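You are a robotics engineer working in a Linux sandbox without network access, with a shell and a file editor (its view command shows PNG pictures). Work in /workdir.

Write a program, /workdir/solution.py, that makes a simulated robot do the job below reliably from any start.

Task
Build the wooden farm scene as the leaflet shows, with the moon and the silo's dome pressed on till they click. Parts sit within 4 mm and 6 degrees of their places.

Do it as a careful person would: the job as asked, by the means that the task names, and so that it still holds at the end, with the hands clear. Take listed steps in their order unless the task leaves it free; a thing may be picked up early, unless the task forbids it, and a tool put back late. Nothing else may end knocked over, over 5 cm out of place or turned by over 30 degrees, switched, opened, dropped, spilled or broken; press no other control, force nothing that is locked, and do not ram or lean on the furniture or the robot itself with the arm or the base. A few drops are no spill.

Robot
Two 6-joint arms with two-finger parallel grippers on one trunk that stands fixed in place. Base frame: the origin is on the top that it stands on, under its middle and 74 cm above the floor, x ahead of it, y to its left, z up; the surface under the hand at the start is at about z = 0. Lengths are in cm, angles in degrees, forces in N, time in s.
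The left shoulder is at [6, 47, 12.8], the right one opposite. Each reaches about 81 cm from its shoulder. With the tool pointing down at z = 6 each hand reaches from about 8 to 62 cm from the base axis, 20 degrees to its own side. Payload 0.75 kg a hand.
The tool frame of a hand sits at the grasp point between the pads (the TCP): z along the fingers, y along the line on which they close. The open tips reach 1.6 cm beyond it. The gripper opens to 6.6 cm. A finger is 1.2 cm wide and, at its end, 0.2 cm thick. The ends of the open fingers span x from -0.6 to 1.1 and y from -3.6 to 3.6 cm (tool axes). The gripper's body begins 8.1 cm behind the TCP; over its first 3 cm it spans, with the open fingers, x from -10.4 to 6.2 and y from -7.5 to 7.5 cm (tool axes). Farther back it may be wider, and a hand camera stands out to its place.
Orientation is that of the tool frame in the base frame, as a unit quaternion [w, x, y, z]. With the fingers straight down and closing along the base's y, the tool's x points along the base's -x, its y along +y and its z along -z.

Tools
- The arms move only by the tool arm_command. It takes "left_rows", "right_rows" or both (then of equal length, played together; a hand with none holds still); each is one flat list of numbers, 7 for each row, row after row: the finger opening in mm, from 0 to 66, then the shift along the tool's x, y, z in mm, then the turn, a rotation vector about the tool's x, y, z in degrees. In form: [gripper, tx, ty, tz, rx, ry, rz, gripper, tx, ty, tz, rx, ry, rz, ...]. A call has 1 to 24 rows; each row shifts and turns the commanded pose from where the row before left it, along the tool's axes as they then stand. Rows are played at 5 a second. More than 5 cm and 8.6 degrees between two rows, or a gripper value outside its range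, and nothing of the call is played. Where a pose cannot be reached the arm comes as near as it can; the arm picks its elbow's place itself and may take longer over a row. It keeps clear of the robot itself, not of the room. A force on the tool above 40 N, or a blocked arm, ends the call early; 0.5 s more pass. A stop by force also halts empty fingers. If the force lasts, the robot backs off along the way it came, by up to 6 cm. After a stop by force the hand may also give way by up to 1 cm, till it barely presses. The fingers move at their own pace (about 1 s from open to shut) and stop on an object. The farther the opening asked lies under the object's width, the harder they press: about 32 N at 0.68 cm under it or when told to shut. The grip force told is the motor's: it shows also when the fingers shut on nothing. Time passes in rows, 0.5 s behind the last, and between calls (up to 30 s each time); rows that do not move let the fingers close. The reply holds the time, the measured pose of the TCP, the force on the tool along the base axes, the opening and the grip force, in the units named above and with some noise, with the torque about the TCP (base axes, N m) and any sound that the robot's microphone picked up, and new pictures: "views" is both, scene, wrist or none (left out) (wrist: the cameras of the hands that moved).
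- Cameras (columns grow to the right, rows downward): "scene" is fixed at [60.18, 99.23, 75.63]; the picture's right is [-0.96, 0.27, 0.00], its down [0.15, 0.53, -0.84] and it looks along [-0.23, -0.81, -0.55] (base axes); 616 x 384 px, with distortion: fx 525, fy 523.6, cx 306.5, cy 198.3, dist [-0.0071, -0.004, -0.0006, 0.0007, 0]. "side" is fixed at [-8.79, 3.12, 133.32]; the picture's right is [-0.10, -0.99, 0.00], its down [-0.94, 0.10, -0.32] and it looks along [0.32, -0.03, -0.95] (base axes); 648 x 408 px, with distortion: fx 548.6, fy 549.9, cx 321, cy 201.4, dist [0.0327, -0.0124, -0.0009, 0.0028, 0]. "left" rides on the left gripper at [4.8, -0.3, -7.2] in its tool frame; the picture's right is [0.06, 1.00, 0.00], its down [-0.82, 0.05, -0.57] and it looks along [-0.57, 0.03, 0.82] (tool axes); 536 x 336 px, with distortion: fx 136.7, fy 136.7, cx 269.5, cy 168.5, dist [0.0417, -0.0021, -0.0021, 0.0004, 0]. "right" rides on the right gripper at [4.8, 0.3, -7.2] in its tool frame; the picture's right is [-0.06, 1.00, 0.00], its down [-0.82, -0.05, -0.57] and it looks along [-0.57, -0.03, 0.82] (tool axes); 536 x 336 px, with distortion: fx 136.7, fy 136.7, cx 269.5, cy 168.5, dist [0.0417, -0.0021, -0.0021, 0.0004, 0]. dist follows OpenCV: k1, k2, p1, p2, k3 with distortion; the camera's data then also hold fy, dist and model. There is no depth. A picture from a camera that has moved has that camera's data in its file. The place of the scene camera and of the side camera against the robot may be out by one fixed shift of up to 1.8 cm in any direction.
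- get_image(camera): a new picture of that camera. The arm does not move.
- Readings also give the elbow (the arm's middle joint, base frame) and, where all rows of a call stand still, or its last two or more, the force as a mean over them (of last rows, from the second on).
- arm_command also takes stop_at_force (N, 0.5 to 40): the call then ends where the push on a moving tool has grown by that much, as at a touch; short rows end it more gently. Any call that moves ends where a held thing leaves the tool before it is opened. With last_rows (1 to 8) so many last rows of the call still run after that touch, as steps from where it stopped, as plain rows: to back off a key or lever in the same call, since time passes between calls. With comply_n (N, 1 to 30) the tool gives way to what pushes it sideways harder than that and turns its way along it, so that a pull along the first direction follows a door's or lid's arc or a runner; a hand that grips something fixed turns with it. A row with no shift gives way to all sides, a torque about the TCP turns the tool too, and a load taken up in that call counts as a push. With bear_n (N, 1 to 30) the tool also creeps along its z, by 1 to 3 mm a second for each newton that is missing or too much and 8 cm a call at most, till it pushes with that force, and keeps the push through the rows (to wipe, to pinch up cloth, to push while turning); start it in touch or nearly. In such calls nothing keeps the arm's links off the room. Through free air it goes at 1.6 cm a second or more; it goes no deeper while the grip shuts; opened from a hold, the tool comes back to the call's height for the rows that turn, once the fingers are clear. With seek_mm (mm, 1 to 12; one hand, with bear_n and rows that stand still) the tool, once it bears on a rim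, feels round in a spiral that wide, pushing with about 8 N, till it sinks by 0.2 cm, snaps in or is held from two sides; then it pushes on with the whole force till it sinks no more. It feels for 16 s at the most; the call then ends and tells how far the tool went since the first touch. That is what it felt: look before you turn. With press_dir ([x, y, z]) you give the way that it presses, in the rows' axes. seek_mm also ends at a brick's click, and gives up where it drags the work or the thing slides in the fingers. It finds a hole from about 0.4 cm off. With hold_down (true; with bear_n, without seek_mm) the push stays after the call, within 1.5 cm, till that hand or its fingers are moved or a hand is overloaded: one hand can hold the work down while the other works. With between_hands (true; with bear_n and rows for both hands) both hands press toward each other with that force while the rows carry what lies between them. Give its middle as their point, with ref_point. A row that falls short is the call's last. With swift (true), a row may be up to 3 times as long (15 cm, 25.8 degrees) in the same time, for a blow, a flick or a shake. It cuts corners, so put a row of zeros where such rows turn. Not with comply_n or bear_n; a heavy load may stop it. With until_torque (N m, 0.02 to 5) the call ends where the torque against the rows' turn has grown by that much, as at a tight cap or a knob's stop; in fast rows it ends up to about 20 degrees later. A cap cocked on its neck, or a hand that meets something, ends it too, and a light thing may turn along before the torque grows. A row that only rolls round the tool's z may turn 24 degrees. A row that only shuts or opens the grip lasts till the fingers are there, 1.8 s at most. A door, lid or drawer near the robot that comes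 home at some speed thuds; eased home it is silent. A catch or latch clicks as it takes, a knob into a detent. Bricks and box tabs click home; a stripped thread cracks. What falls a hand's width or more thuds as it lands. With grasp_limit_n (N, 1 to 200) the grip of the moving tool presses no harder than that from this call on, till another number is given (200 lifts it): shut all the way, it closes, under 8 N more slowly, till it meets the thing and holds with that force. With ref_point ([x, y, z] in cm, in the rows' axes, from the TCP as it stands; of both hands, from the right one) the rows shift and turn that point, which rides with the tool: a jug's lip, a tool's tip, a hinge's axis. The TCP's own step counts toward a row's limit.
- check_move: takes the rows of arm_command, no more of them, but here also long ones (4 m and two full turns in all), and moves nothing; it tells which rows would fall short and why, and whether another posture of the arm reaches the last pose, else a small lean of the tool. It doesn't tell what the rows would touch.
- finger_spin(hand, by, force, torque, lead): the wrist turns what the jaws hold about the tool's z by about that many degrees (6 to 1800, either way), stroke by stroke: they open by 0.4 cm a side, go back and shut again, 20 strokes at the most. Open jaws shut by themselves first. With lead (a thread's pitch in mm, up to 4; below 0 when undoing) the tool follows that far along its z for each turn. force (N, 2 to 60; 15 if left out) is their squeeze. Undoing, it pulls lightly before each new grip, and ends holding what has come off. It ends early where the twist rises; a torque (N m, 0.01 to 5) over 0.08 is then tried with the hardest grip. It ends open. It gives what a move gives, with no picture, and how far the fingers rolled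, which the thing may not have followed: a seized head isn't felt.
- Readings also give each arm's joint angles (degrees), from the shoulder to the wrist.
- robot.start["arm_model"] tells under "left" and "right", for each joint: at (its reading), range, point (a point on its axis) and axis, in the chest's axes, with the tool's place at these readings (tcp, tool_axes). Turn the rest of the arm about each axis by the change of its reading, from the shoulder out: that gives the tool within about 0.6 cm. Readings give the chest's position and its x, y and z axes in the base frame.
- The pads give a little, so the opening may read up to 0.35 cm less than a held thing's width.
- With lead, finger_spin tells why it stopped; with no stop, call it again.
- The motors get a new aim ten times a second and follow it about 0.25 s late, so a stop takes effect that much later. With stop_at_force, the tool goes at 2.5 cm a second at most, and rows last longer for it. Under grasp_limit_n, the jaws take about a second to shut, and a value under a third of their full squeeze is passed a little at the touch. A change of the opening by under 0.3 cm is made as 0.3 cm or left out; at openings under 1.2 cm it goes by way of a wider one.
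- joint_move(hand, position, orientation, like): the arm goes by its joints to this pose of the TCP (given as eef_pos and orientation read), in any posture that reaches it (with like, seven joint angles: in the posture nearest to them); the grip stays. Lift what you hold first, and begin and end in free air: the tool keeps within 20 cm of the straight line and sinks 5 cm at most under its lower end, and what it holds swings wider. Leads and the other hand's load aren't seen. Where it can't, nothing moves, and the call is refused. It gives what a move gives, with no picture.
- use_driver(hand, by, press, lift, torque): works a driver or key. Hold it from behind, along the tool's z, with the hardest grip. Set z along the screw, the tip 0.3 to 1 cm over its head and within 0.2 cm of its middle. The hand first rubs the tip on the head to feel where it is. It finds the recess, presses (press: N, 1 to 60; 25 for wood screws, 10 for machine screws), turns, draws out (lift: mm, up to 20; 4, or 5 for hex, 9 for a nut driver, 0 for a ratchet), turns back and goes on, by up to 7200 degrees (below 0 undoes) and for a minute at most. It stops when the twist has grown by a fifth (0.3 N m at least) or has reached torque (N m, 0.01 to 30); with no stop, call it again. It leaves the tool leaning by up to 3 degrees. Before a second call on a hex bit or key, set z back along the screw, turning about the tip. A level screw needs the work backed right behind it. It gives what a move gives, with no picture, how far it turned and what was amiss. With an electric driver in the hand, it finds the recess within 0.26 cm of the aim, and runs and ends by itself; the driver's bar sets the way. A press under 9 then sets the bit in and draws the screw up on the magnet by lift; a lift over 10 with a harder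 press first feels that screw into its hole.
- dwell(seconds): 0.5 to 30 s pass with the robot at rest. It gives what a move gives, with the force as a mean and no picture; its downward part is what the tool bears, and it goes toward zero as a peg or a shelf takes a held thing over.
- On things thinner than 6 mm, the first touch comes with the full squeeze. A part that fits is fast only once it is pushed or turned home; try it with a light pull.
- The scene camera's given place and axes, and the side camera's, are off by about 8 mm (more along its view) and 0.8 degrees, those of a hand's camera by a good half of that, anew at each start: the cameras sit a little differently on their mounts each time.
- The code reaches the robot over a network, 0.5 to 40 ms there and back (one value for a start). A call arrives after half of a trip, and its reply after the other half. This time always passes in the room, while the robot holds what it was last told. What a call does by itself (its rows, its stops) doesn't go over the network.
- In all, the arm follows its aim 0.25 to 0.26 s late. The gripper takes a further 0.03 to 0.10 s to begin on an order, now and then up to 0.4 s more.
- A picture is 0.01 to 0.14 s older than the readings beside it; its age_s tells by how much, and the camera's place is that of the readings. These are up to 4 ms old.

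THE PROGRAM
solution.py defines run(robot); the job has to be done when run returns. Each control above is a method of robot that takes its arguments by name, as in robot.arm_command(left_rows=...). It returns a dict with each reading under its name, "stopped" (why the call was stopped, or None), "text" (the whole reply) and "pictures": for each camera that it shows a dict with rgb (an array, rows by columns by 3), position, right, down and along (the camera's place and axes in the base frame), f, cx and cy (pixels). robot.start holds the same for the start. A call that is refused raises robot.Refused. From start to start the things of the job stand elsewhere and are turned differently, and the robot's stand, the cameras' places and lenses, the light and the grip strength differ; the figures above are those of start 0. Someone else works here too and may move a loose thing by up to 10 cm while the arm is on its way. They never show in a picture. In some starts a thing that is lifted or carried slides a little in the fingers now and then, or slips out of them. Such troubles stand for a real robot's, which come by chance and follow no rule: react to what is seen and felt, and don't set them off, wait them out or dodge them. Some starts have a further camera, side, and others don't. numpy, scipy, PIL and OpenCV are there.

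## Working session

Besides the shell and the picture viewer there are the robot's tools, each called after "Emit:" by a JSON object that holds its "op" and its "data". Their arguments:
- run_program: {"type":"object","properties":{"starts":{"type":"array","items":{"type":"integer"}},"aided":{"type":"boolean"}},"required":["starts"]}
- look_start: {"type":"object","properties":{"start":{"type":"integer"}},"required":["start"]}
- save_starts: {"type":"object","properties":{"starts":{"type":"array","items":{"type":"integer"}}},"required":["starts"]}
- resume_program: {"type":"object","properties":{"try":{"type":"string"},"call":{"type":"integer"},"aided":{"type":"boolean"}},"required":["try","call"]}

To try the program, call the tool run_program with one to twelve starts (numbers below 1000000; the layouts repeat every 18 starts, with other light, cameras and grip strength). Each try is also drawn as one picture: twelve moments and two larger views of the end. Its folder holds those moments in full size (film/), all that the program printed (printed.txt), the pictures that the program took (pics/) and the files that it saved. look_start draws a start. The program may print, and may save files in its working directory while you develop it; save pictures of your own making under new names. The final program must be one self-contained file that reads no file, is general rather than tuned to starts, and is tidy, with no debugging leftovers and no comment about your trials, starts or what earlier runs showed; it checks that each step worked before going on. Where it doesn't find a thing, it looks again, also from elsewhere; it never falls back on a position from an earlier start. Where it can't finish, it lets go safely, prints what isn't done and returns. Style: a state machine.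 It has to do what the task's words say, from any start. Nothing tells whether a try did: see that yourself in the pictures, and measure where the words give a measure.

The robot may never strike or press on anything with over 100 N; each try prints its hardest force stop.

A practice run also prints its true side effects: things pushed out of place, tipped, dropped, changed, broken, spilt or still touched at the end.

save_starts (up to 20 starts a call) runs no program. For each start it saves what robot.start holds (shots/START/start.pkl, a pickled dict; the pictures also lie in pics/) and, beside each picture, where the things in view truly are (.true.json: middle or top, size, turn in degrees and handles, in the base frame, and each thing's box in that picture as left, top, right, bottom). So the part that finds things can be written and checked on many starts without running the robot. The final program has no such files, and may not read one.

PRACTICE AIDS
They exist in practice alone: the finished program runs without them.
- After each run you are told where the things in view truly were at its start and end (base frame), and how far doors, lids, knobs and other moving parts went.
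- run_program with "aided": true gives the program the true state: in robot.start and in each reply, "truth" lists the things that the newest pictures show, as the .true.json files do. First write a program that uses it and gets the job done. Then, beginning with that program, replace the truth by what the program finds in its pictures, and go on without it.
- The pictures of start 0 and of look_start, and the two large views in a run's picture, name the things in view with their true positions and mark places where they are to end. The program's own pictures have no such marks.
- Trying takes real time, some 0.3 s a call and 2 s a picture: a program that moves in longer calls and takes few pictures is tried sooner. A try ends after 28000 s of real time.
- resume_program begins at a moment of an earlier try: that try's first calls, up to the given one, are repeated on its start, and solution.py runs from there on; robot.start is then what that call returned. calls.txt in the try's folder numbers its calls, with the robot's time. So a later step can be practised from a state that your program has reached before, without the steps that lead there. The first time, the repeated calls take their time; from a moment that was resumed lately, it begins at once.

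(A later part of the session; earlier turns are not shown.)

```bash
cd /workdir/dev; cat src/g_scene.py; cat H.py r0.py
```

```text
# ---------------------------------------------------------------- what stands where

SQUARE = 8
BUILDING_SITE = np.array([33, 0.5, DECK])


class Scene:
    """What is known of the things on the table. unseen is room that has not been looked at yet."""

    def __init__(self):
        self.plinth = Body(plinth_shape())
        self.parts = kit(self.plinth)
        self.rack, self.mat, self.leaflet, self.bag = (Body(shape) for shape in (rack_shape(), *table_things()))
        self.fixed, self.held = fixtures(), None
        self.unseen = [(Shape().box(width, depth, 0, height, "table", at).done(50), np.eye(4)) for *at, width, depth, height in
                       ((40, 0, 72, 80, 10), (80, 0, 40, 200, 30), (45, 0, 60, 90, 17), (25, -66, 120, 10, 80))]

    def things(self, *without):
        known = [self.plinth, self.rack, self.mat, self.leaflet, self.bag, *self.parts.values()]
        return self.fixed + [(b.shape, b.pose) for b in known if b.pose is not None and b is not self.held and b not in without]

    def bodies(self):
        return self.things() + self.unseen

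    @property
    def missing(self):
        return [part for part in self.parts.values() if part.pose is None]

    def move(self, body, place):
        """Notes a new pose for a body and for all that is seated on it."""
        for part in self.parts.values():
            if part.seated and part.carrier is body:
                self.move(part, place @ inv(body.pose) @ part.pose)
        body.pose = place

    def refind_plinth(self, views):
        """Fits the plinth, with all that stands on it, where it was or else round about; tells whether it is found."""
        plinth, built = self.plinth, [part for part in self.parts.values() if part.seated]
        whole, others = Shape(), self.things(plinth, *built)
        for body in (plinth, *built):
            whole.join(body.shape, inv(plinth.pose) @ body.pose)
        guesses = [best_fit(views, whole.done(), [level(plinth.pose, DECK)], (1, 1, 0.03, 0.1, 0.1, 5), others)]
        for x, y in [(0, 0), *circle(0, 0, 5, 6), *circle(0, 0, 10, 12)] if guesses[0].quality < 0.55 else ():
            guesses.append(Guess(whole, shift(x, y) @ guesses[0].first, (3, 3, 0.03, 0.1, 0.1, 15)))
            fit(views, guesses[-1:], others, (30, 20, 12, 8, 5, 3, 2, 1.5), 3)
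        best = max(guesses, key=lambda guess: guess.quality)
        note("plinth", guesses[0].quality, best.quality, gap(best.pose, plinth.pose) / DEGS)
        found = best.quality > LIKE and best.expected > 80
        if found:
            self.move(plinth, best.pose)
        return found

    def floor(self, points):
        """The height of the table, the mat or the plinth under each of these points."""
        def over(body):
            solid = body.shape.solids[0]
            return (np.abs(apply(inv(body.pose), points) - solid.centre) < solid.high - solid.centre)[..., :2].all(-1)

        return np.where(over(self.plinth), DECK, MAT * over(self.mat))

    def ground(self, *without, pitch=0.7):
        """Points of the floor on which nothing is known to stand."""
        points = np.mgrid[3:68:pitch, -52:48:pitch, 0:1].reshape(3, -1).T
        points[:, 2] = self.floor(points)
        return points[distance(points + 0.8 * EZ, self.things(*without)) > 0.3]

    def identify(self, views, least):
        """Finds in these views the parts that have no pose, the plainest first."""
        found, fresh = {part: (1, None) for part in self.missing}, set()
        while found:
            part = max(found, key=lambda p: max(found[p][0], least * (p not in fresh)))
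            merit, place = found[part]
            if part not in fresh:
                found[part] = search(part, views, self.ground(self.rack), self.things())
                fresh.add(part)
            elif merit < least:
                break
            else:
                note("found", part.name, merit, len(views), place[:3, 3], round(tilt_of(place)))
                part.pose = found.pop(part)[1]
                fresh = {p for p in fresh & set(found) if found[p][0] > 0.7 and norm(apply(found[p][1], p.shape.centre) - part.centre) > 3}

    def clearings(self, part):
        """Poses in which a part would rest free on level ground, not behind the plinth; the last spot suits the left arm."""
        points = self.ground(part, pitch=3)
        room = distance(points + EZ, self.things(part, self.mat)[1:]) - part.shape.radius
        mat = self.mat.shape.solids[0]
        rim = np.abs((np.abs(apply(inv(self.mat.pose), points) - mat.centre) - (mat.high - mat.centre))[:, :2].max(1))
        merit = np.minimum(room, 5) - norm(points - (28, -24, 0)) / 12
        x, y, z = apply(inv(self.plinth.pose), points).T
        swept = np.minimum(np.hypot(x, y), norm(points - BUILDING_SITE)) < self.plinth.shape.radius + part.shape.radius + 2
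        barred = swept if abs(self.askew) > SQUARE else (z > -1) | ((y > 8) & (np.abs(x) < 22))
        merit[(room < 1.5) | (rim < part.shape.radius) | barred] = -np.inf
        spots = []
        while len(spots) < 5 and np.isfinite(merit.max()):
            spots.append(points[merit.argmax()])
            merit[(norm(points - spots[-1]) < 7) | ((len(spots) == 4) & (points[:, 1] < -8))] = -np.inf
        stable = rests(part)[1:2] if part.name in HOLES else rests(part)[:None if tilt_of(part.pose) > 45 else 1]
        return [shift(*spot) @ turn(EZ, yaw) @ rest for rest in stable for spot in spots for yaw in range(0, 360, 15)]

    @property
    def askew(self):
        """By how many degrees the plinth has to turn to face the same way as the boards."""
        return wrap(yaw_of(self.rack.pose) - yaw_of(self.plinth.pose))

    def swing(self):
        """The poses through which the plinth best slides to face the robot, and the loose parts that are in its way."""
        def room(body, yaw, centres):
            skin = apply(body.pose, np.vstack([solid.skin for solid in body.shape.solids]))
            local = (skin[skin[:, 2] < DECK + 1, None] - centres) @ turn(EZ, yaw)[:3, :3]
            return norm(np.maximum(np.abs(local[..., :2]) - self.plinth.shape.solids[0].high[:2], 0)).min(0, initial=9)

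        start = self.plinth.pose
        spots = start[:3, 3] + np.mgrid[-9:10, -9:10, 0:1].reshape(3, -1).T
        steps = norm(spots[:, None] - spots)
        steps[steps > 1.5] = np.inf
        yaws = yaw_of(start) + np.pad(np.linspace(0, self.askew, int(abs(self.askew) / 5) + 2), 5, "edge")
        cost, before = np.where(norm(spots - start[:3, 3]) < 0.5, 0, np.inf), []
        for yaw in yaws:
            before.append((cost + steps).argmin(1))
            cost = (cost + steps).min(1)
            for name, body in (("rack", self.rack), *self.parts.items()):
                cost += (200 if name in ("rack", *RACK) else 20 if name in HOLES else 6) * np.maximum(0, 1 - room(body, yaw, spots) / 2.5) ** 2
        chain = [(cost + norm(spots - BUILDING_SITE) ** 2).argmin()]
        for links in before[:0:-1]:
            chain.insert(0, links[chain[0]])
        blocking = [part for part in self.parts.values() if min(room(part, yaw, spots[[k]]) for yaw, k in zip(yaws, chain)) < 1]
        return [shift(*spots[k]) @ turn(EZ, yaw) for yaw, k in zip(yaws, chain)], blocking

    def source(self, part, things):
        """The resting part amid these things, with the ground at the height at which the part was measured."""
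        ground = self.fixed[0][0], self.mat.shape
        rise = distance(apply(part.pose, part.shape.corners), [thing for thing in things if thing[0] in ground]).min()
        things = [(shape, shift(z=min(rise, 0.4) * (shape in ground)) @ T) for shape, T in things]
        return Station(part.pose @ part.turns, Obstacles(things), LIFT)

    def target(self, part):
        """The part's seat, amid the things as they will stand when its turn has come."""
        earlier = [p for p in itertools.takewhile(lambda p: p is not part, self.parts.values()) if not p.seated]
        obstacles = Obstacles(self.things(part, *earlier) + [(p.shape, p.goal) for p in earlier])
        return Station(part.goal @ part.turns, obstacles, part.goal[:3, 2] * (part.depth + 1.5))

    def shut_in(self, part, arms):
        """Whether the sky, once it stands, would make this part hard to take."""
        x, y, _ = apply(inv(self.plinth.pose), part.centre)
        if part.name in SLOTS or abs(x) > 18 or y < 8:
            return False
        target = self.target(part)
        found = carries(arms, grasps(part), [self.source(part, target.obstacles.bodies), target])
        return not found or found[0][0] > (7 if part.name in HOLES else 4.5)

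    def way(self, part, arms, target, early):
        """The best way to bring a part, resting or held, to the target or first aside; if early, only aside.

        Aside is a clearing, or for a board the other hand.
        """
        def each_pinch(station, most):
            return sum((carries([arm], [g for g in options if g.pinch is pinch], [station], most)
                        for arm in arms for pinch in part.pinches), [])

        options, obstacles = grasps(part), Obstacles(self.things(part))
        source, meetings = self.source(part, obstacles.bodies), MEETINGS @ shift(*-part.shape.centre)
        holds = [Hold(arm, Grasp(inv(arm.hold), arm.grasp.pinch)) for arm in arms if arm.load]
        if early:
            ways = []
        elif holds:
            ways = [Way(cost, hold, put) for hold in holds for cost, (put,) in carries([hold.arm], [hold.grasp], [target])]
        else:
            ways = [Way(cost, *stances) for cost, stances in carries(arms, options, [source, target])]
        for most, bearable in ((10, 7), (200, 11)):
            if all(way.cost > bearable for way in ways):
                takes, puts = [(0, [hold]) for hold in holds] or each_pinch(source, most), each_pinch(target, most)
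                for cost, (take, *between, put) in [] if early else relay(takes, puts, meetings, obstacles, True):
                    ways.append(Way(cost, take, put, between))
                for cost, (take, put, *_) in [] if part.name in SLOTS else relay(takes, puts, self.clearings(part), obstacles, False):
                    ways.append(Way(cost + 1, take, put, aside=True))
        if not ways and not early and part.name in SLOTS:
            spare = [(g.cost, [Hold(arm, g)]) for arm in arms for g in options if g.pinch is part.pinches[-1] and g.cost < 1.5]
            for cost, (take, *between, put) in relay(sorted(takes, key=lambda t: t[0])[:20], spare, meetings, obstacles, True):
                ways.append(Way(cost, take, put, between, aside=True))
        if not ways and (early or holds):
            return self.way_out(part, arms)
        return min(ways, key=lambda way: way.cost, default=None)

    def way_out(self, part, arms):
        """Any way to bring a part, resting or held, to a clearing."""
        obstacles = Obstacles(self.things(part))
        stations, options = [Station([shift(z=0.4) @ T for T in self.clearings(part)], obstacles, LIFT)], grasps(part)
        if self.held:
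            arms = [arm for arm in arms if arm.load]
            options = [Grasp(inv(arm.hold), arm.grasp.pinch) for arm in arms]
        else:
            stations.insert(0, self.source(part, obstacles.bodies))
        return next((Way(cost, stances[0], stances[-1], aside=True) for cost, stances in carries(arms, options, stations)), None)
# dev harness
import pickle, time, sys, traceback, base64
np.set_printoptions(suppress=True, linewidth=220, precision=2)
DEGS=np.array([1,1,1,DEG,DEG,DEG]); OUT=None; JOB=None; PICS=[]; FITS=[]; MOVES=[]; CALLS=[0]; TRUTH=[]
def note(*a):
    print(*[f'{x:.2f}' if isinstance(x,(float,np.floating)) else x for x in a],file=OUT or sys.stdout,flush=True)
class Spy:
    def __init__(s,r): s.r=r; s.start=r.start; s.Refused=r.Refused; s.last=None
    def __getattr__(s,n):
        def f(**k):
            CALLS[0]+=1; r=getattr(s.r,n)(**k); s.last=r
            odd=[l for l in r['text'].split('\n') if l.strip() and not l.startswith(('time_s','left_','right_','chest','picture','left joints','right joints'))] if n!='get_image' else []
            if odd: MOVES.append(('text',CALLS[0],odd))
            if r.get('stopped'): note('STOPPED',CALLS[0],r['stopped'])
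            return r
        return f
def snapshot(j):
    s=j.scene; nm=lambda p:p and p.name
    return dict(calls=CALLS[0],state=j.state.name,part=nm(j.part),held=nm(s.held),bodies={k:getattr(s,k).pose for k in('plinth','rack','mat','leaflet','bag')},
      parts={n:{k:v for k,v in vars(p).items() if k in('pose','seated','clicked','faced')} for n,p in s.parts.items()},
      arms={a.hand:{k:(nm(v) if k=='load' else v and vars(v) if k=='grasp' else v) for k,v in vars(a).items()} for a in j.arms})
def restore(j,d):
    j.calibrated=True; s=j.scene; P=s.parts; CALLS[0]=d['calls']; j.state=State[d['state']]; j.part=P.get(d['part']); s.held=P.get(d['held']); s.unseen=s.unseen[:1] if d['state']=='SURVEY' else []
    for k,v in d['bodies'].items(): getattr(s,k).pose=v
    for n,v in d['parts'].items(): vars(P[n]).update(v)
    for a in j.arms: vars(a).update(d['arms'][a.hand]); a.load=P.get(a.load); a.grasp=Grasp(a.grasp['tool'],a.grasp['pinch']) if isinstance(a.grasp,dict) else None
_fit=fit
def fit(views,guesses,*a,**k):
    r=_fit(views,guesses,*a,**k)
    if sys._getframe(1).f_code.co_name not in('search','attempt','best_fit'): keep(guesses)
    return r
_best_fit=best_fit
def best_fit(*a,**k):
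    g=_best_fit(*a,**k); keep([g]); return g
def keep(guesses):
        FITS.append(dict(calls=CALLS[0],by=sys._getframe(2).f_code.co_name,part=JOB and JOB.part and JOB.part.name,poses=[g.pose for g in guesses],
          edges=[[(getattr(e.view,'no',-1),np.float32(e.at+e.across*(e.miss-e.left)[:,None]),(e.weight>.3)&(abs(e.left)<.8)) for e in g.edges] for g in guesses]))
def make(robot,resume=None,cls=None):
    global JOB,OUT
    OUT=open('notes.txt','w'); spy=Spy(robot)
    if resume:
        d=pickle.loads(base64.b64decode(resume)); spy.start=d['start']; spy.joint_move=lambda **k:None
    j=JOB=(cls or Job)(spy); rig=j.rig; spy.__dict__.pop('joint_move',None)
    if resume: restore(j,d)
    view,follow=rig.view,rig.follow
    def v(arm,picture=None,**k):
        if picture is None:
            r=spy.get_image(camera=arm.hand); picture=r['pictures'][arm.hand]; TRUTH.append((CALLS[0],r.get('truth')))
        w=view(arm,picture,**k); w.no=len(PICS)
        PICS.append(dict(calls=CALLS[0],hand=arm.hand,pic={**picture,'rgb':cv2.imencode('.jpg',picture['rgb'],[cv2.IMWRITE_JPEG_QUALITY,98,cv2.IMWRITE_JPEG_SAMPLING_FACTOR,cv2.IMWRITE_JPEG_SAMPLING_FACTOR_444])[1]},snap=snapshot(j))); return w
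    def f(arm,path,blind=False,*a,**k):
        try: follow(arm,path,blind,*a,**k)
        finally:
            p=arm.load; MOVES.append(('move',CALLS[0],j.state.name,arm.hand,blind,arm.lag,arm.q-arm.meant,arm.force,arm.width,gap(inv(p.goal)@p.pose,np.eye(4))/DEGS if p is not None and hasattr(p,'seat') else None,arm.aim,arm.motors,arm.drag,arm.q,p is not None))
    grip=rig.grip
    def g(arm,opening,**k):
        if globals().get('WEAK') and j.state is State.SQUEEZE: k=dict(grasp_limit_n=200 if opening else WEAK)
        grip(arm,opening,**k)
    rig.view,rig.follow,rig.grip=v,f,g
    return j
def drive(j,until=lambda j:False,then=None):
    snaps=[]; st={k:v for k,v in j.rig.robot.start.items() if k not in('truth','arm_model','text')}; st['pictures']={h:{k:v for k,v in st['pictures'][h].items() if k!='rgb'} for h in HANDS}
    try:
        while True:
            snaps.append({**snapshot(j),'start':st})
            if j.state is State.DONE or until(j): break
            if j.state is State.GIVE_UP and j.part and not any(a.load for a in j.arms) and j.part.name!='sky':
                note('SKIP',j.part.name)
                for p in j.parts.values():
                    if p is j.part or p.carrier is j.part: p.seated=True; p.pose=shift(z=-50) if p.pose is None else p.pose; p.carrier=Body(None,p.carrier.pose if p.carrier.pose is not None else np.eye(4)); p.carrier.carrier=p; p.clicked=True
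                j.state=State.CHOOSE
            if j.state in(State.CARRY,State.HAND_OVER) and j.part.name in globals().get('DROP',()):
                DROP.remove(j.part.name); a=j.take.arm; rs=np.random.default_rng(CALLS[0]); note('NB DROP',j.part.name)
                j.rig.steer(a,shift(-rs.random(),-4*rs.random()*np.sign(a.tool[1,3]),1)@a.tool); j.rig.grip(a,a.width+2); j.rig.steer(a,shift(z=3)@a.tool@shift(z=-3)); j.rig.grip(a,0); j.setbacks[j.part]+=1; j.state=State.RECOVER
            note(f'== {j.state.name} {j.part and j.part.name} call {CALLS[0]} cpu {time.process_time():.0f}'); j.step()
        if then: then(j)
    except Exception: note(traceback.format_exc()[-900:])
    finally:
        for k in range(0,len(PICS),150): pickle.dump(PICS[k:k+150],open(f'log{k:04d}.pkl','wb'))
        pickle.dump(dict(fits=FITS,moves=MOVES,snaps=snaps,truth=TRUTH),open('log.pkl','wb'))
def run(robot):
    drive(make(robot,globals().get('RESUME')))
```

```bash
cd /workdir/dev; sed -n 1,340p src/h_job.py
```

```text
# ---------------------------------------------------------------- the job

State = Enum("State", "CALIBRATE SURVEY CHOOSE TURN LOCATE PLAN PICK HAND_OVER SET_DOWN CARRY INSERT PRESS CLAMP SQUEEZE RELEASE CHECK INSPECT RECOVER GIVE_UP FINISH DONE")
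PATIENCE = 5


class Groping:
    """Where a seat is likely to be, around where it was seen, after the touches that missed it."""

    def __init__(self, middle=(0, 0)):
        self.spots = np.mgrid[-0.4:0.41:0.02, -0.4:0.41:0.02].transpose(1, 2, 0)
        self.odds = (1 + (norm(self.spots - middle) / 0.16) ** 2) ** -3

    def chances(self):
        chances = cv2.GaussianBlur(self.odds, (0, 0), 2.5)
        return chances / chances.max()

    def best(self):
        return self.spots.reshape(-1, 2)[self.chances().argmax()]

    def worth(self, spot):
        return self.chances().flat[norm(self.spots - spot).argmin()]

    def missed(self, spot):
        self.odds *= 1 - 0.75 * np.exp(-0.5 * (norm(self.spots - spot) / 0.06) ** 2)


class Job:
    def __init__(self, robot):
        self.scene = Scene()
        self.plinth, self.parts = self.scene.plinth, self.scene.parts
        self.rig = Rig(robot, self.scene.bodies)
        self.arms = list(self.rig.arms.values())
        self.state, self.part, self.calibrated = State.CALIBRATE, None, False
        self.sightings, self.setbacks, self.trouble = [], Counter(), None
        self.mishaps = Setback, robot.Refused, ValueError

    def step(self):
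        try:
            self.state = getattr(self, self.state.name.lower())()
        except self.mishaps as mishap:
            note("SETBACK", self.state.name, self.part and self.part.name, mishap, "" if isinstance(mishap, Setback) else traceback.format_exc()[-700:])
            self.trouble = mishap if self.state is not State.RECOVER else self.trouble
            self.setbacks[self.part] += 1
            self.state = State.RECOVER if self.setbacks[self.part] <= PATIENCE else State.GIVE_UP

    def listen(self):
        """Whether the part has been heard to click."""
        self.part.clicked |= self.rig.heard and self.part.name in CLICKING
        self.rig.heard = False
        return self.part.clicked

    @property
    def elsewhere(self):
        """By how many degrees to go round for a look, so that no two attempts see a part from the same side."""
        return (0, 30, -30, 60, -60)[self.setbacks[self.part] % 5]

    def sight(self, arm, shots):
        self.rig.park(self.rig.other(arm))
        outward = self.outward(arm, self.plinth.centre)
        for azimuth, slant, distance, roll in shots:
            if self.rig.face(arm, self.plinth.pose[:3, 3], heading(outward + azimuth, slant), distance, roll):
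                guess = sight_plinth(self.rig.view(arm), self.plinth.shape, self.plinth.pose if self.sightings else None)
                if guess:
                    first = self.plinth.pose if self.sightings else guess.pose
                    self.sightings.append((arm, arm.motors, guess.edges[0]))
                    self.plinth.pose, misses = calibrate(self.arms, self.sightings, first)
                    if misses.max() > 0.6:
                        raise Setback("the views of the plinth do not agree")
        if sum(owner is arm for owner, _, _ in self.sightings) < 2:
            raise Setback("the plinth is not found")
        note("misses", misses.max(), len(misses))

    def find_rack(self):
        scene = self.scene
        for arm, read, edges in self.sightings:
            edges.view.pose, edges.view.slack = arm.frames(read + arm.offsets)[-1] @ arm.mount, (0.04, 0.15)
        guess = sight_rack([edges.view for _, _, edges in self.sightings], self.parts, [(self.plinth.shape, self.plinth.pose)])
        note("rack", guess.quality, len(self.sightings))
        if guess.quality < 0.3:
            raise Setback("the boards are not found")
        for body in (scene.rack, scene.mat, scene.leaflet, scene.bag):
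            body.pose = guess.pose
        for name, at in RACK.items():
            self.parts[name].pose = guess.pose @ shift(*at, MAT)

    def calibrate(self):
        scene, rig = self.scene, self.rig
        patches = [green_patch(rig.view(arm, rig.robot.start["pictures"][arm.hand])) for arm in self.arms]
        area, place = max(patches, key=lambda patch: patch[0])
        self.plinth.pose = place if area > 60 and not self.setbacks else shift(35, self.elsewhere / 3, DECK)
        self.sightings = []
        for arm in self.arms[::-1]:
            self.sight(arm, [(0, 15, 31, 0), (70, 35, 34, 80), (-70, 35, 34, -80), (0, 45, 38, 20)])
        self.find_rack()
        del scene.unseen[1:]
        for arm in self.arms:
            self.sight(arm, [(0, 0, 20, -100), (90, 40, 22, 0), (-90, 40, 22, 0), (0, 30, 21, 120)])
            arm.tint = colour_cast([edges for owner, _, edges in self.sightings if owner is arm], self.plinth.pose)
        self.find_rack()
        self.calibrated = True
        return State.SURVEY

    def sweep(self, points, most):
        """Views that show each of these points twice, as far as so many views can."""
        rig, views, others = self.rig, [], self.scene.things()
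        wanted, near = np.full(len(points), 2.0), norm(points[:, None] - points) < 11
        for _ in range(most):
            cluster = near[(near @ wanted ** 2).argmax()]
            if (wanted[cluster] ** 2).sum() < 10:
                break
            spot = np.average(points[cluster], 0, wanted[cluster] ** 2)
            arm = min(self.arms, key=lambda a: norm(a.shoulder - spot))
            rig.park(rig.other(arm))
            way = heading(self.outward(arm, spot) + 50 * (-1) ** len(views) + self.elsewhere, 20)
            if rig.face(arm, spot, way, 26, shown=lambda eye: np.average(unhidden(eye, points[cluster], others), 0, wanted[cluster])):
                view = rig.view(arm)
                eye = view.pose[:3, 3]
                wanted -= view.inside(view.project(points), 20) * unhidden(eye, points, view.screens + others, 0.3) * (norm(points - eye) < 38)
                views.append(view)
            wanted = np.maximum(wanted - 0.3 * cluster, 0)
        return views

    def survey(self):
        """Looks for the parts that have no known pose: first where they are likely to be, then all over the table."""
        scene, views = self.scene, []
        points = scene.ground(pitch=3) + 1.5 * EZ
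        likely = norm((points - self.last_seen)[:, :2]) < 16 if self.part else apply(inv(scene.rack.pose), points)[:, 0] > 14
        for region, least in ((likely, PLAIN), (~likely, PLAIN), (likely, LIKE)):
            if scene.missing:
                views += self.sweep(points[region], 14)
                scene.unseen = []
                scene.identify(views, least)
        if scene.missing:
            raise Setback(f"the {scene.missing[0].name} is not found")
        return State.CHOOSE

    @staticmethod
    def outward(arm, point):
        return np.arctan2(*(point - arm.shoulder)[1::-1]) / DEG

    @property
    def due(self):
        return [part for part in self.parts.values() if not part.seated]

    def choose(self):
        """The leaflet's next part; but first the plinth has to face the robot, and nothing may be left behind it."""
        self.part, *later = self.due or [None]
        if not self.part:
            return State.INSPECT
        if self.part.name == "sky" and abs(self.scene.askew) > SQUARE:
            self.part = next(iter(self.scene.swing()[1]), None)
        elif self.part.name == "sky":
            self.part = next((p for p in later if p.pose is not None and self.scene.shut_in(p, self.arms)), self.part)
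        return State.LOCATE if self.part else State.TURN

    def find_plinth(self, views):
        """Measures the plinth anew. Returns by how many cm it has moved."""
        before = self.plinth.pose
        if not self.scene.refind_plinth(views):
            raise Setback("the plinth is not where it was")
        return norm(apply(self.plinth.pose - before, self.plinth.shape.corners)).max()

    def turn(self):
        """Takes the plinth by its back edge and slides it round, as far as one grasp allows."""
        rig, plinth = self.rig, self.plinth
        path = self.scene.swing()[0]
        arm, grasp, count = towing(self.arms, path, Obstacles(self.scene.things(plinth)))
        note("NB tow", arm.hand, count, len(path), round(180 - tilt_of(grasp)))
        rig.park(rig.other(arm))
        rig.grip(arm, WIDEST)
        if not count or not rig.travel(arm, arm.solve(plinth.pose @ grasp @ shift(z=-STAND_OFF))):
            raise Setback("there is no way to the plinth")
        if self.find_plinth([rig.view(arm)]) > 1:
            raise Setback("the plinth has moved")
        tool = plinth.pose @ shift(y=0.28) @ grasp
        for back in (STAND_OFF, 3.5, 2.2, 1.5, 1.1, 0.5, 0):
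            rig.steer(arm, tool @ shift(z=-back))
        rig.grip(arm, 0)
        note("grip", arm.width, arm.squeeze, gap(inv(plinth.pose @ grasp) @ arm.tool, np.eye(4)) / DEGS)
        for place in path[(count - 1) % 2:count:2]:
            if abs(arm.width - PLINTH_SPAN) > 0.4 or arm.tool[2, 3] > tool[2, 3] + 0.4:
                break
            rig.steer(arm, place @ grasp, blind=True)
            plinth.pose = level(arm.tool @ inv(grasp), DECK)
            note("tow", gap(place @ grasp, arm.tool) / DEGS, arm.width, arm.force)
        self.let_go(arm, PLINTH_SPAN + 0.3)
        rig.grip(arm, WIDEST)
        self.find_plinth([rig.view(arm)])
        if norm(gap(plinth.pose, path[0]) * [1, 1, 0, 0, 0, 20]) < 2:
            raise Setback("the plinth does not turn")
        return State.CHOOSE

    def look_at(self, arm, part, way, distance=19, also=()):
        """A close view of a part from about this way, or None."""
        other = self.rig.other(arm)
        screens = self.scene.things(part) + other.bodies()
        points = apply(part.pose, part.shape.points[::len(part.shape.points) // 30])
        if self.rig.face(arm, part.centre, way, distance, shown=lambda eye: unhidden(eye, points, screens).mean(), also=also):
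            return self.rig.view(arm)

    def locate(self):
        """Measures the part from close by, and looks around if it is not where it was."""
        part, scene = self.part, self.scene
        if part.pose is None:
            return State.SURVEY
        arm = self.viewer = min(self.arms, key=lambda a: norm(a.shoulder - part.centre))
        self.rig.park(self.rig.other(arm))
        outward = self.outward(arm, part.centre)
        if part.name in SLOTS:
            outward = yaw_of(part.pose) + 90
        if part.name in FRONTS:
            outward += wrap(yaw_of(part.pose) + 90 - outward, 180)
        self.views = []
        for side in (45, -45, 0, 100, -100):
            self.views += filter(None, [self.look_at(arm, part, heading(outward + side + self.elsewhere / 2, 45), 15 + part.shape.radius)])
            if len(self.views) < 2:
                continue
            guess = refind(part, part.pose, self.views, scene.things(part))
            note("located", resemblance(guess, part.colour), guess.change / DEGS)
            buried = apply(guess.pose, part.shape.corners)[:, 2].min() < scene.floor(apply(guess.pose, part.shape.centre)) - 2
            if buried or resemblance(guess, part.colour) < LIKE:
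                return self.look_around()
            part.pose = guess.pose
            evidence = front_evidence(part, self.views, scene.things(part)) if part.name in FRONTS else 1
            if abs(evidence) > 0.1:
                part.pose = part.pose @ turn(EZ, 180 * (evidence < 0))
                if part is self.due[0] and part.misfit[0] < 2.5:
                    self.measure(self.views, Guess(part.shape, part.pose, (0.3, 0.3, 0.5, 4, 4, 4)))
                    if not self.listen() and part.perched:
                        return State.PRESS
                    part.seated = part.sits_right
                return State.CHOOSE if part.seated else State.PLAN
        raise Setback(f"the {part.name} cannot be seen well")

    def look_around(self):
        part, scene = self.part, self.scene
        ground = scene.ground(part, scene.rack)
        merit, place = search(part, self.views, ground[norm((ground - part.centre)[:, :2]) < 15], scene.things(part))
        note("around", merit)
        self.last_seen, part.pose = part.centre, place if merit > PLAIN else None
        raise Setback(f"the {part.name} is not where it was")

    def plan(self):
        part = self.part
        if self.listen():
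            raise Setback(f"the {part.name} has clicked but is not seen at its place")
        target = self.scene.target(part)
        for arm in self.arms if part.name == "moon" and part.carrier.seated else ():
            clamp = self.clamp_stance(self.rig.other(arm), [])
            if clamp:
                target.special[arm] = target.obstacles.plus(clamp.arm.bodies(clamp.arm.solve(clamp.tool), WIDEST))
        self.way = self.scene.way(part, self.arms, target, part is not self.due[0])
        self.setbacks[part] += bool(self.way and self.way.aside)
        if not self.way or self.setbacks[part] > PATIENCE:
            raise Setback(f"no hand can bring the {part.name} to its place")
        self.take, self.put = self.way.take, self.way.put
        note("plan", self.take.arm.hand, self.put.arm.hand, self.way.aside, self.way.cost, self.put.grasp.pinch[0])
        return self.onward if self.scene.held else State.PICK

    @property
    def onward(self):
        return State.HAND_OVER if self.way.between else State.SET_DOWN if self.way.aside else State.CARRY

    def clamp_stance(self, arm, bodies, spots=((0, 0),)):
        """How this arm can get its fingers round the sky and one of these spots of the moon, clear of these bodies."""
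        sky = self.parts["sky"]
        station = Station([sky.pose], Obstacles(self.scene.things(sky, self.parts["moon"]) + bodies), 0 * EZ)
        found = carries([arm], grasps(sky, [(apply(MOON_PEG, (*spot, 1)), EY, 4.2) for spot in spots]), [station])
        return found[0][1][0] if found else None

    def seize(self, stance):
        """Closes the fingers on the part, after a last look from just before it."""
        part, rig, arm, grasp = self.part, self.rig, stance.arm, stance.grasp
        rig.grip(arm, WIDEST)
        if not rig.travel(arm, arm.solve(part.pose @ grasp.tool @ shift(z=-STAND_OFF))):
            raise Setback(f"there is no way to the {part.name}")
        rig.steer(arm, part.pose @ grasp.tool @ shift(z=-STAND_OFF))
        for view in self.views if arm is not self.viewer else ():
            view.slack = 0.3, 0.3
        guess = best_fit([rig.view(arm)] + self.views, part.shape, [part.pose], (0.3, 0.3, 0.1, 1, 1, 3), self.scene.things(part))
        note("again", guess.quality, guess.edges[0].borne_out, guess.edges[0].boldness.sum(), guess.change / DEGS)
        if guess.edges[0].borne_out < 0.3 * guess.edges[0].boldness.sum():
            raise Setback(f"the {part.name} is not where it was")
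        tool = guess.pose @ grasp.tool
        rig.grip(arm, stance.opening)
        for back in (3.5, 2.2, 1.2, 0.5, 0):
            rig.steer(arm, tool @ shift(z=-back))
        rig.grip(arm, 0)
        note("grip", arm.width, arm.squeeze, gap(inv(tool) @ arm.tool, np.eye(4)) / DEGS)
        if abs(arm.width - grasp.width + 0.1) > 0.4:
            raise Setback(f"the fingers did not close on the {part.name}")
        arm.load, arm.grasp, arm.hold = part, grasp, squared(inv(arm.tool) @ guess.pose, inv(grasp.tool))
        self.scene.held = part

    def let_go(self, arm, opening, tool=None):
        """Opens the hand and backs it out from this pose, or else from where it is."""
        self.rig.relax(arm)
        tool = arm.tool if tool is None else tool
        self.rig.grip(arm, opening)
        arm.load = None
        for back in (0, 0.5, 1.5, 3, STAND_OFF):
            if arm.reaches(tool @ shift(z=-back)):
                self.rig.steer(arm, tool @ shift(z=-back))

    def lift(self, arm, way):
        tool = arm.frames(arm.meant)[-1]
        for share in (0.12, 0.3, 0.5, 1):
            self.rig.steer(arm, shift(*way * share) @ tool, blind=True)

    def pick(self):
        arm = self.take.arm
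        self.rig.park(self.rig.other(arm))
        self.part.pose = self.taken_from = self.take.place
        self.seize(self.take)
        self.lift(arm, LIFT)
        return self.onward

    def set_down(self):
        part, rig, arm = self.part, self.rig, self.put.arm
        tool = self.put.place @ inv(arm.hold)
        if not rig.travel(arm, arm.solve(shift(*LIFT) @ tool)):
            raise Setback(f"there is no way to a free spot for the {part.name}")
        for height in (2, 1, 0.5):
            rig.steer(arm, shift(z=height) @ tool)
        for height in np.arange(0.2, -1.3, -0.2):
            rig.steer(arm, shift(z=height) @ tool, blind=True)
            note("down", arm.lag)
            if arm.lag[2] < -0.4:
                break
        self.let_go(arm, self.put.opening)
        self.scene.held = None
        return State.CHOOSE

    def hand_over(self):
        part, rig, (giving, taking) = self.part, self.rig, self.way.between
        giver, taker, self.viewer = giving.arm, taking.arm, taking.arm
        if not rig.travel(giver, giver.solve(giving.place @ inv(giver.hold))):
```

```bash
cd /workdir/dev; sed -n 341,660p src/h_job.py
```

```text
            raise Setback("there is no way to the other hand")
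        side = giver.tool[:3, 1] * np.sign(giver.tool[:3, 1] @ (part.centre - taker.shoulder))
        self.views = list(filter(None, [self.look_at(taker, part, unit(side + 0.5 * taking.tool[:3, 2]), 17)]))
        self.find_in_hand(giver, self.views + [rig.view(giver)])
        self.seize(taking)
        self.let_go(giver, giving.opening)
        rig.park(giver)
        return State.PLAN if self.way.aside else State.CARRY

    def over(self, height, x=0, y=0):
        """The tool's pose with the held part this far above its seat."""
        return self.part.goal @ shift(x, y, height) @ self.spin @ inv(self.put.arm.hold)

    def carry(self):
        part, rig, arm = self.part, self.rig, self.put.arm
        self.spin = inv(part.goal) @ self.put.place
        if not any(rig.travel(arm, arm.solve(self.over(part.depth + height))) for height in (3, 2.2, 1.5)):
            raise Setback(f"there is no way to the place of the {part.name}")
        for height in (min(2, self.offset[2] - part.depth), 1.3):
            rig.steer(arm, self.over(part.depth + height))
        return State.CLAMP if part.name == "moon" else State.INSERT

    def observe(self, before=None):
        """Brings the free hand's camera to where it sees the held part over its seat, and from another side than before."""
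        def shown(eye):
            sides = [unit((point - part.centre)[:2]) for point in (eye, before.pose[:3, 3])] if before else (EX, -EX)
            return unhidden(eye, points, screens, 0.5 if part.swivels else 0.08).mean() * min(1, 0.3 + 0.7 * norm(sides[0] - sides[1]))

        part, arm = self.part, self.put.arm
        other = self.rig.other(arm)
        side = arm.tool[:3, 1] * [1, 1, 0]
        back = self.plinth.pose[:3, 1]
        way = unit(side * np.sign(side @ (back + 0.5 * unit(part.centre - other.shoulder))) + 0.4 * back - 0.8 * EZ)
        way = apply(turn(EZ, self.elsewhere), way)
        screens = self.scene.things() + arm.bodies()
        points = part.shape.points[part.shape.points[:, 2] < (part.depth if part.swivels else np.inf)]
        points = apply(part.pose, points[::len(points) // 30])
        home = arm.bodies(arm.solve(self.over(0), within=False))
        middle = (part.centre + part.pose[:3, 3]) / 2
        if not self.rig.face(other, middle, way, 13 + 0.6 * part.shape.radius, shown=shown, also=home, room=2) and not before:
            raise Setback(f"the {part.name} cannot be seen at its place")

    def find_in_hand(self, arm, views):
        """Measures how the part lies in this hand: as before, unless the views tell otherwise. Returns a guess to refine."""
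        part, others = self.part, self.scene.things()
        roll, pitch, axes = (4, 4, np.eye(3)) if part.swivels else (0.7, 1.2, [EY])
        firm, loose = (0.12, 0.04, 0.12, roll, pitch, roll), (0.4, 0.04, 0.4, roll, 5, roll)
        guess = best_fit(views, part.shape, [arm.tool @ arm.hold], firm, others, arm.tool)
        for reach in (0.3, 0.9):
            slides = [shift(x, 0, z) for x, z in [(0, 0), *circle(0, 0, reach, 6)]]
            slides += [turn(axis, k * 20 * reach) for axis in axes for k in (-2, -1, 1, 2)]
            moved = best_fit(views, part.shape, [arm.tool @ slide @ arm.hold for slide in slides], loose, others, arm.tool)
            note("stick", guess.quality, guess.expected, moved.quality, moved.expected)
            guess = moved if moved.quality > guess.quality + 0.05 and moved.borne_out > guess.borne_out else guess
            if guess.quality > (0.8 if part.swivels else 0.5):
                break
        note("in hand", guess.quality, guess.expected, gap(inv(arm.tool) @ guess.pose @ inv(arm.hold), np.eye(4)) / DEGS)
        if guess.quality < 0.28:
            raise Setback(f"the {part.name} is not seen in the hand")
        hold = inv(arm.tool) @ guess.pose
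        arm.hold = hold if part.swivels else squared(hold, inv(arm.grasp.tool))
        part.pose = arm.tool @ arm.hold
        return Guess(part.shape, part.pose, firm, arm.tool)

    def measure(self, views, guess):
        """Fits a guess of the part together with what it goes onto."""
        part, scene = self.part, self.scene
        under = {self.plinth: Guess(self.plinth.shape, self.plinth.pose, (0.4, 0.4, 0.15, 0.3, 0.3, 1))}
        under.setdefault(part.carrier, Guess(part.carrier.shape, part.carrier.pose, part.carrier.play, part.carrier.pose))
        fit(views, list(under.values()), scene.things(part, *under) + [(part.shape, part.pose)], (8, 5, 3, 3))
        fit(views, [guess, *under.values()], scene.things(part, *under), (3, 2, 1.5))
        note("measure", guess.quality, guess.change / DEGS, *[x for g in under.values() for x in (g.quality, g.change / DEGS)][-2:])
        note("pq", under[self.plinth].quality, under[self.plinth].expected, under[part.carrier].quality, under[part.carrier].expected)
        if under[self.plinth].quality < 0.4 and self.find_plinth(views) > 0.5:
            raise Setback("the plinth has moved")
        for body, found in under.items():
            scene.move(body, found.pose)
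        part.pose = guess.pose

    def both_views(self):
        views = [self.rig.view(self.put.arm), self.rig.view(self.rig.other(self.put.arm))]
        views[0].slack, views[1].slack = (0.01, 0.03), (0.1, 0.25)
        return views

    def align(self, thoroughly=False):
        """Measures, with both cameras, the held part against what it goes onto; if thoroughly, also from a third side."""
        arm, views = self.put.arm, self.both_views()
        if thoroughly:
            self.observe(views[1])
            views = self.both_views() + views[1:]
        self.measure(views, self.find_in_hand(arm, views))
        arm.hold = inv(arm.tool) @ self.part.pose
        home = arm.bodies(arm.solve(self.over(0), within=False))
        if not arm.reaches(self.over(0)) or Obstacles(self.scene.things()).clearance(home, 0.1) < -0.35:
            raise Setback(f"the {self.part.name} has shifted in the fingers")

    @property
    def offset(self):
        """Where the held part is in the axes of its seat."""
        return (inv(self.part.goal) @ self.part.pose)[:3, 3]

    def hover(self, groping):
        """Brings the part just over a likely spot."""
        part, rig, arm = self.part, self.rig, self.put.arm
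        spot, axes = groping.best(), part.goal[:3, :3]
        for height in (0.75, 0.45):
            rig.steer(arm, self.over(part.depth + height, *spot))
        for enough in np.linspace(0.85, 0.4, 8):
            height = self.offset[2] - part.depth
            if height < 0.02 or (enough < 0.8 and arm.lag @ axes[:, 2] < -0.25) or (height < 0.24 and groping.worth(self.offset[:2]) > enough):
                break
            lowered = arm.solve(shift(*axes[:, 2] * 0.7 * min(0, 0.16 - height)) @ arm.tool, within=False)
            rig.follow(arm, [lowered + arm.nimble(part.pose[:3, 3]) @ axes[:, :2] @ (spot - self.offset[:2]) * 0.7])

    def sink(self):
        """Lowers the part till it bears, only lightly if that is on the rim; tells whether it is home."""
        part, rig, arm = self.part, self.rig, self.put.arm
        start, height, up = arm.tool, self.offset[2], part.goal[:3, 2]
        arm.meant = arm.q
        for aim in np.arange(max(part.depth - 0.3, height - 0.5), -0.9, -0.2):
            before = self.offset[2]
            rig.steer(arm, shift(*up * (aim - height)) @ start, blind=True)
            now = self.offset[2]
            enough = 0.3 if abs(now - part.depth + 0.01) < 0.06 else 0.45 if now < 0.2 else 0.8
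            if now - aim > enough + 0.3 * (before - now > 0.05):
                break
        return self.offset[2] < (0.45 if part.name == "dome" else 0.2)

    def gone_in(self):
        """Looks whether the part has sunk into its seat, rather than given way in the fingers."""
        arm = self.put.arm
        self.rig.relax(arm)
        views = self.both_views()
        with contextlib.suppress(Setback):
            self.measure(views, self.find_in_hand(arm, views))
        arm.hold = inv(arm.tool) @ self.part.pose
        note("gone in" if norm(self.offset) < 0.6 and self.part.misfit[1] < 10 else "NB not in", self.offset, *self.part.misfit)
        return norm(self.offset) < 0.6 and self.part.misfit[1] < 10

    def insert(self):
        """Tries likely spots till the part sinks in, and begins afresh from another view after every few."""
        part, rig, arm = self.part, self.rig, self.put.arm
        self.observe()
        for series in range(3):
            # A sinking hand strays away from its shoulder.
            groping = Groping(0.04 * unit(apply(inv(part.goal), arm.shoulder)[:2]))
            for touch in range(7):
                self.align(part.swivels or (series and not touch))
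                self.hover(groping)
                spot = self.offset
                home = self.sink()
                note("hop", spot - [0, 0, part.depth], self.offset - [0, 0, part.depth])
                if home and self.gone_in():
                    return State.RELEASE
                groping.missed((spot + self.offset)[:2] / 2)
                rig.steer(arm, shift(*part.goal[:3, 2] * (part.depth + 1.1 - self.offset[2])) @ arm.tool, blind=True)
        raise Setback(f"the {part.name} does not go in")

    def press(self):
        """Sets both fingertips on the dome and pushes, harder and harder and straight down, till it clicks."""
        part, rig = self.part, self.rig
        touches = [Grasp(shift(z=0.85) @ turn(EY, 180 + slant) @ shift(-0.3, 0, -1.3 - TIP), (None, EY, 1.3), abs(slant) / 8)
                   for slant in range(-12, 13, 4)]
        found = carries(self.arms, touches, [Station(part.goal @ part.turns, Obstacles(self.scene.things(part)), 0 * EZ)])
        if not found:
            raise Setback("no hand can press on the dome")
        arm, home = found[0][1][0].arm, found[0][1][0].tool
        rig.park(rig.other(arm))
        if not rig.travel(arm, arm.solve(home @ shift(z=-STAND_OFF))):
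            raise Setback("there is no way to the dome")
        rig.grip(arm, touches[0].width)
        for height in (3.5, 2.2, 1.4, 0.9, 0.5):
            rig.steer(arm, shift(z=height) @ home)
        while not self.listen() and arm.lag[2] > -9 and arm.force[2] < 35 and norm(gap(home, arm.tool)[:3]) < 0.9:
            drift = gap(home, arm.tool)
            rig.steer(arm, nudge(arm.frames(arm.meant)[-1], 0.7 * drift * [1, 1, 0, 1, 1, 1] - [0, 0, 0.4, 0, 0, 0]), blind=True)
            note("press", gap(arm.tool, home)[:3], arm.lag, arm.force, arm.width)
        note("NB snap" if part.clicked else "NB no snap", round(arm.lag[2], 1), arm.force[2])
        for height in (0.5, 2, STAND_OFF):
            rig.steer(arm, shift(z=height) @ home, blind=True)
        rig.grip(arm, WIDEST)
        if not part.clicked:
            raise Setback("the dome does not click")
        return State.CHECK

    def straddle(self, stance):
        if not stance or not self.rig.travel(stance.arm, stance.arm.solve(stance.tool @ shift(z=-8))):
            raise Setback("a hand cannot get round the moon")
        self.rig.grip(stance.arm, WIDEST)
        for back in (8, 5, 3, 1.5, 0.6, 0):
            self.rig.steer(stance.arm, stance.tool @ shift(z=-back))
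        return stance

    def clamp(self):
        """The moon tips the sky back in its slot, and the free hand closes gently on the two, till the peg enters."""
        part, sky, rig, arm = self.part, self.part.carrier, self.rig, self.put.arm
        helper = rig.other(arm)
        for _ in range(3):
            self.observe()
            self.align()
            sky.pose = sky.pose @ turn(EX, -1.5 - gap(inv(sky.goal) @ sky.pose, np.eye(4))[3] / DEG)
            rig.steer(arm, self.over(part.depth + 0.9))
            self.jaws = self.straddle(self.clamp_stance(helper, arm.bodies(arm.solve(self.over(0), within=False))))
            groping = Groping((0, -0.02))
            for _ in range(6):
                self.hover(groping)
                spot = self.offset
                for opening in (2.9, 2.55, 2.2):
                    rig.grip(helper, opening)
                note("hop", spot - [0, 0, part.depth], helper.width)
                if helper.width < 2.3:
                    return State.SQUEEZE
                groping.missed(spot[:2])
                rig.grip(helper, self.jaws.opening)
                rig.steer(arm, self.over(part.depth + 0.9), blind=True)
            rig.steer(arm, self.over(part.depth + 1.6))
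            self.let_go(helper, self.jaws.opening, self.jaws.tool)
            sky.pose = sky.pose @ turn(EX, 1.5)
        raise Setback("the moon does not go onto its peg")

    def squeeze(self):
        """Presses the moon and the sky together between the fingers, if need be of both hands, so that the plinth feels no push."""
        rig, arm, helper = self.rig, self.put.arm, self.jaws.arm
        rig.grip(helper, 0)
        note("clamped" if self.listen() else "NB no snap", helper.width, helper.squeeze)
        self.let_go(arm, self.put.opening)
        self.scene.held = None
        if not self.listen():
            second = self.straddle(self.clamp_stance(arm, helper.bodies(), circle(0, 0, 1.3, 8)))
            rig.grip(arm, 0)
            note("NB second", self.listen(), arm.width, helper.width)
            self.let_go(arm, second.opening, second.tool)
        self.let_go(helper, self.jaws.opening, self.jaws.tool)
        self.part.carrier.pose = self.part.carrier.goal
        return State.CHECK

    def release(self):
        self.let_go(self.put.arm, self.put.opening, self.over(self.offset[2]))
        self.scene.held = None
        return State.CHECK

    def check(self):
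        part, views = self.part, self.both_views()
        guess = best_fit(views, part.shape, [part.goal @ self.spin, part.pose], (0.3, 0.3, 0.5, 4, 4, 4), self.scene.things(part))
        self.measure(views, guess)
        note("CHECK", guess.quality, self.offset, *part.misfit)
        if not self.listen() and part.perched:
            return State.PRESS
        if not part.sits_right or (guess.quality < 0.35 and not part.clicked):
            raise Setback(f"the {part.name} does not sit right")
        part.seated = True
        return State.CHOOSE

    def inspect(self):
        """Looks over the finished scene; a part that is no longer at its place becomes due again."""
        rig, scene, views = self.rig, self.scene, []
        for arm in self.arms:
            rig.park(rig.other(arm))
            for azimuth, slant in ((self.outward(arm, self.plinth.centre), 45), (yaw_of(self.plinth.pose) + 90, 25)):
                if rig.face(arm, self.plinth.centre + 4 * EZ, heading(azimuth, slant), 24):
                    views.append(rig.view(arm))
        self.find_plinth(views)
        for part in self.parts.values():
            guess = best_fit(views, part.shape, [part.pose @ turn(EZ, yaw) for yaw in (0, -3, 3)], part.play, scene.things(part), part.pose)
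            note("NB final" if guess.quality < 0.45 else "final", part.name, guess.quality, guess.expected, gap(inv(part.goal) @ guess.pose, np.eye(4)) / DEGS)
            part.pose = guess.pose
            part.seated = part.clicked or guess.expected < 15 or (guess.quality > 0.25 and part.twist < 5.7)
            if not part.seated:
                self.part = part
                raise Setback(f"the {part.name} is no longer at its place")
        return State.FINISH

    def recover(self):
        """Backs the hands out after a step that did not work, and takes the job up again."""
        rig, part = self.rig, self.part
        for arm in self.arms:
            if arm.load and (self.listen() or not arm.holding):
                arm.load = None
        holders = [arm for arm in self.arms if arm.load]
        if self.scene.held and not holders:
            self.scene.held, part.pose = None, part.goal if part.misfit[0] < 3 else self.taken_from
        for arm in sorted(self.arms, key=lambda a: a in holders):
            if rig.obstacles(arm).clearance(arm.bodies(hold=arm.carried)) < 1:
                if arm in holders and (len(holders) == 1 or arm is self.put.arm):
                    rig.relax(arm)
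                    self.lift(arm, 2.5 * (part.goal[:3, 2] if part.misfit[0] < 3 else EZ))
                else:
                    self.let_go(arm, arm.width + 0.8)
        if self.calibrated:
            self.scene.refind_plinth([rig.view(arm) for arm in self.arms])
        if part:
            return State.PLAN if holders else State.LOCATE
        return State.SURVEY if self.calibrated else State.CALIBRATE

    def give_up(self):
        """Says what is left, and sets down what is held: in a clearing, or else on what lies under it."""
        print(f"Stopped because {self.trouble}. Not done: {', '.join(part.name for part in self.due) or 'the last look'}.")
        with contextlib.suppress(*self.mishaps):
            self.recover()
            way = self.scene.held and self.scene.way_out(self.part, self.arms)
            if way:
                self.put = way.put
                self.set_down()
        for arm in self.arms:
            with contextlib.suppress(*self.mishaps):
                while arm.load and arm.lag[2] > -0.8:
                    self.rig.steer(arm, shift(z=-0.5) @ arm.frames(arm.meant)[-1], blind=True)
            with contextlib.suppress(*self.mishaps):
                if arm.load:
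                    self.let_go(arm, arm.width + 1)
        return State.FINISH

    def finish(self):
        for arm in 2 * self.arms:
            with contextlib.suppress(*self.mishaps):
                self.rig.park(arm)
        return State.DONE
```

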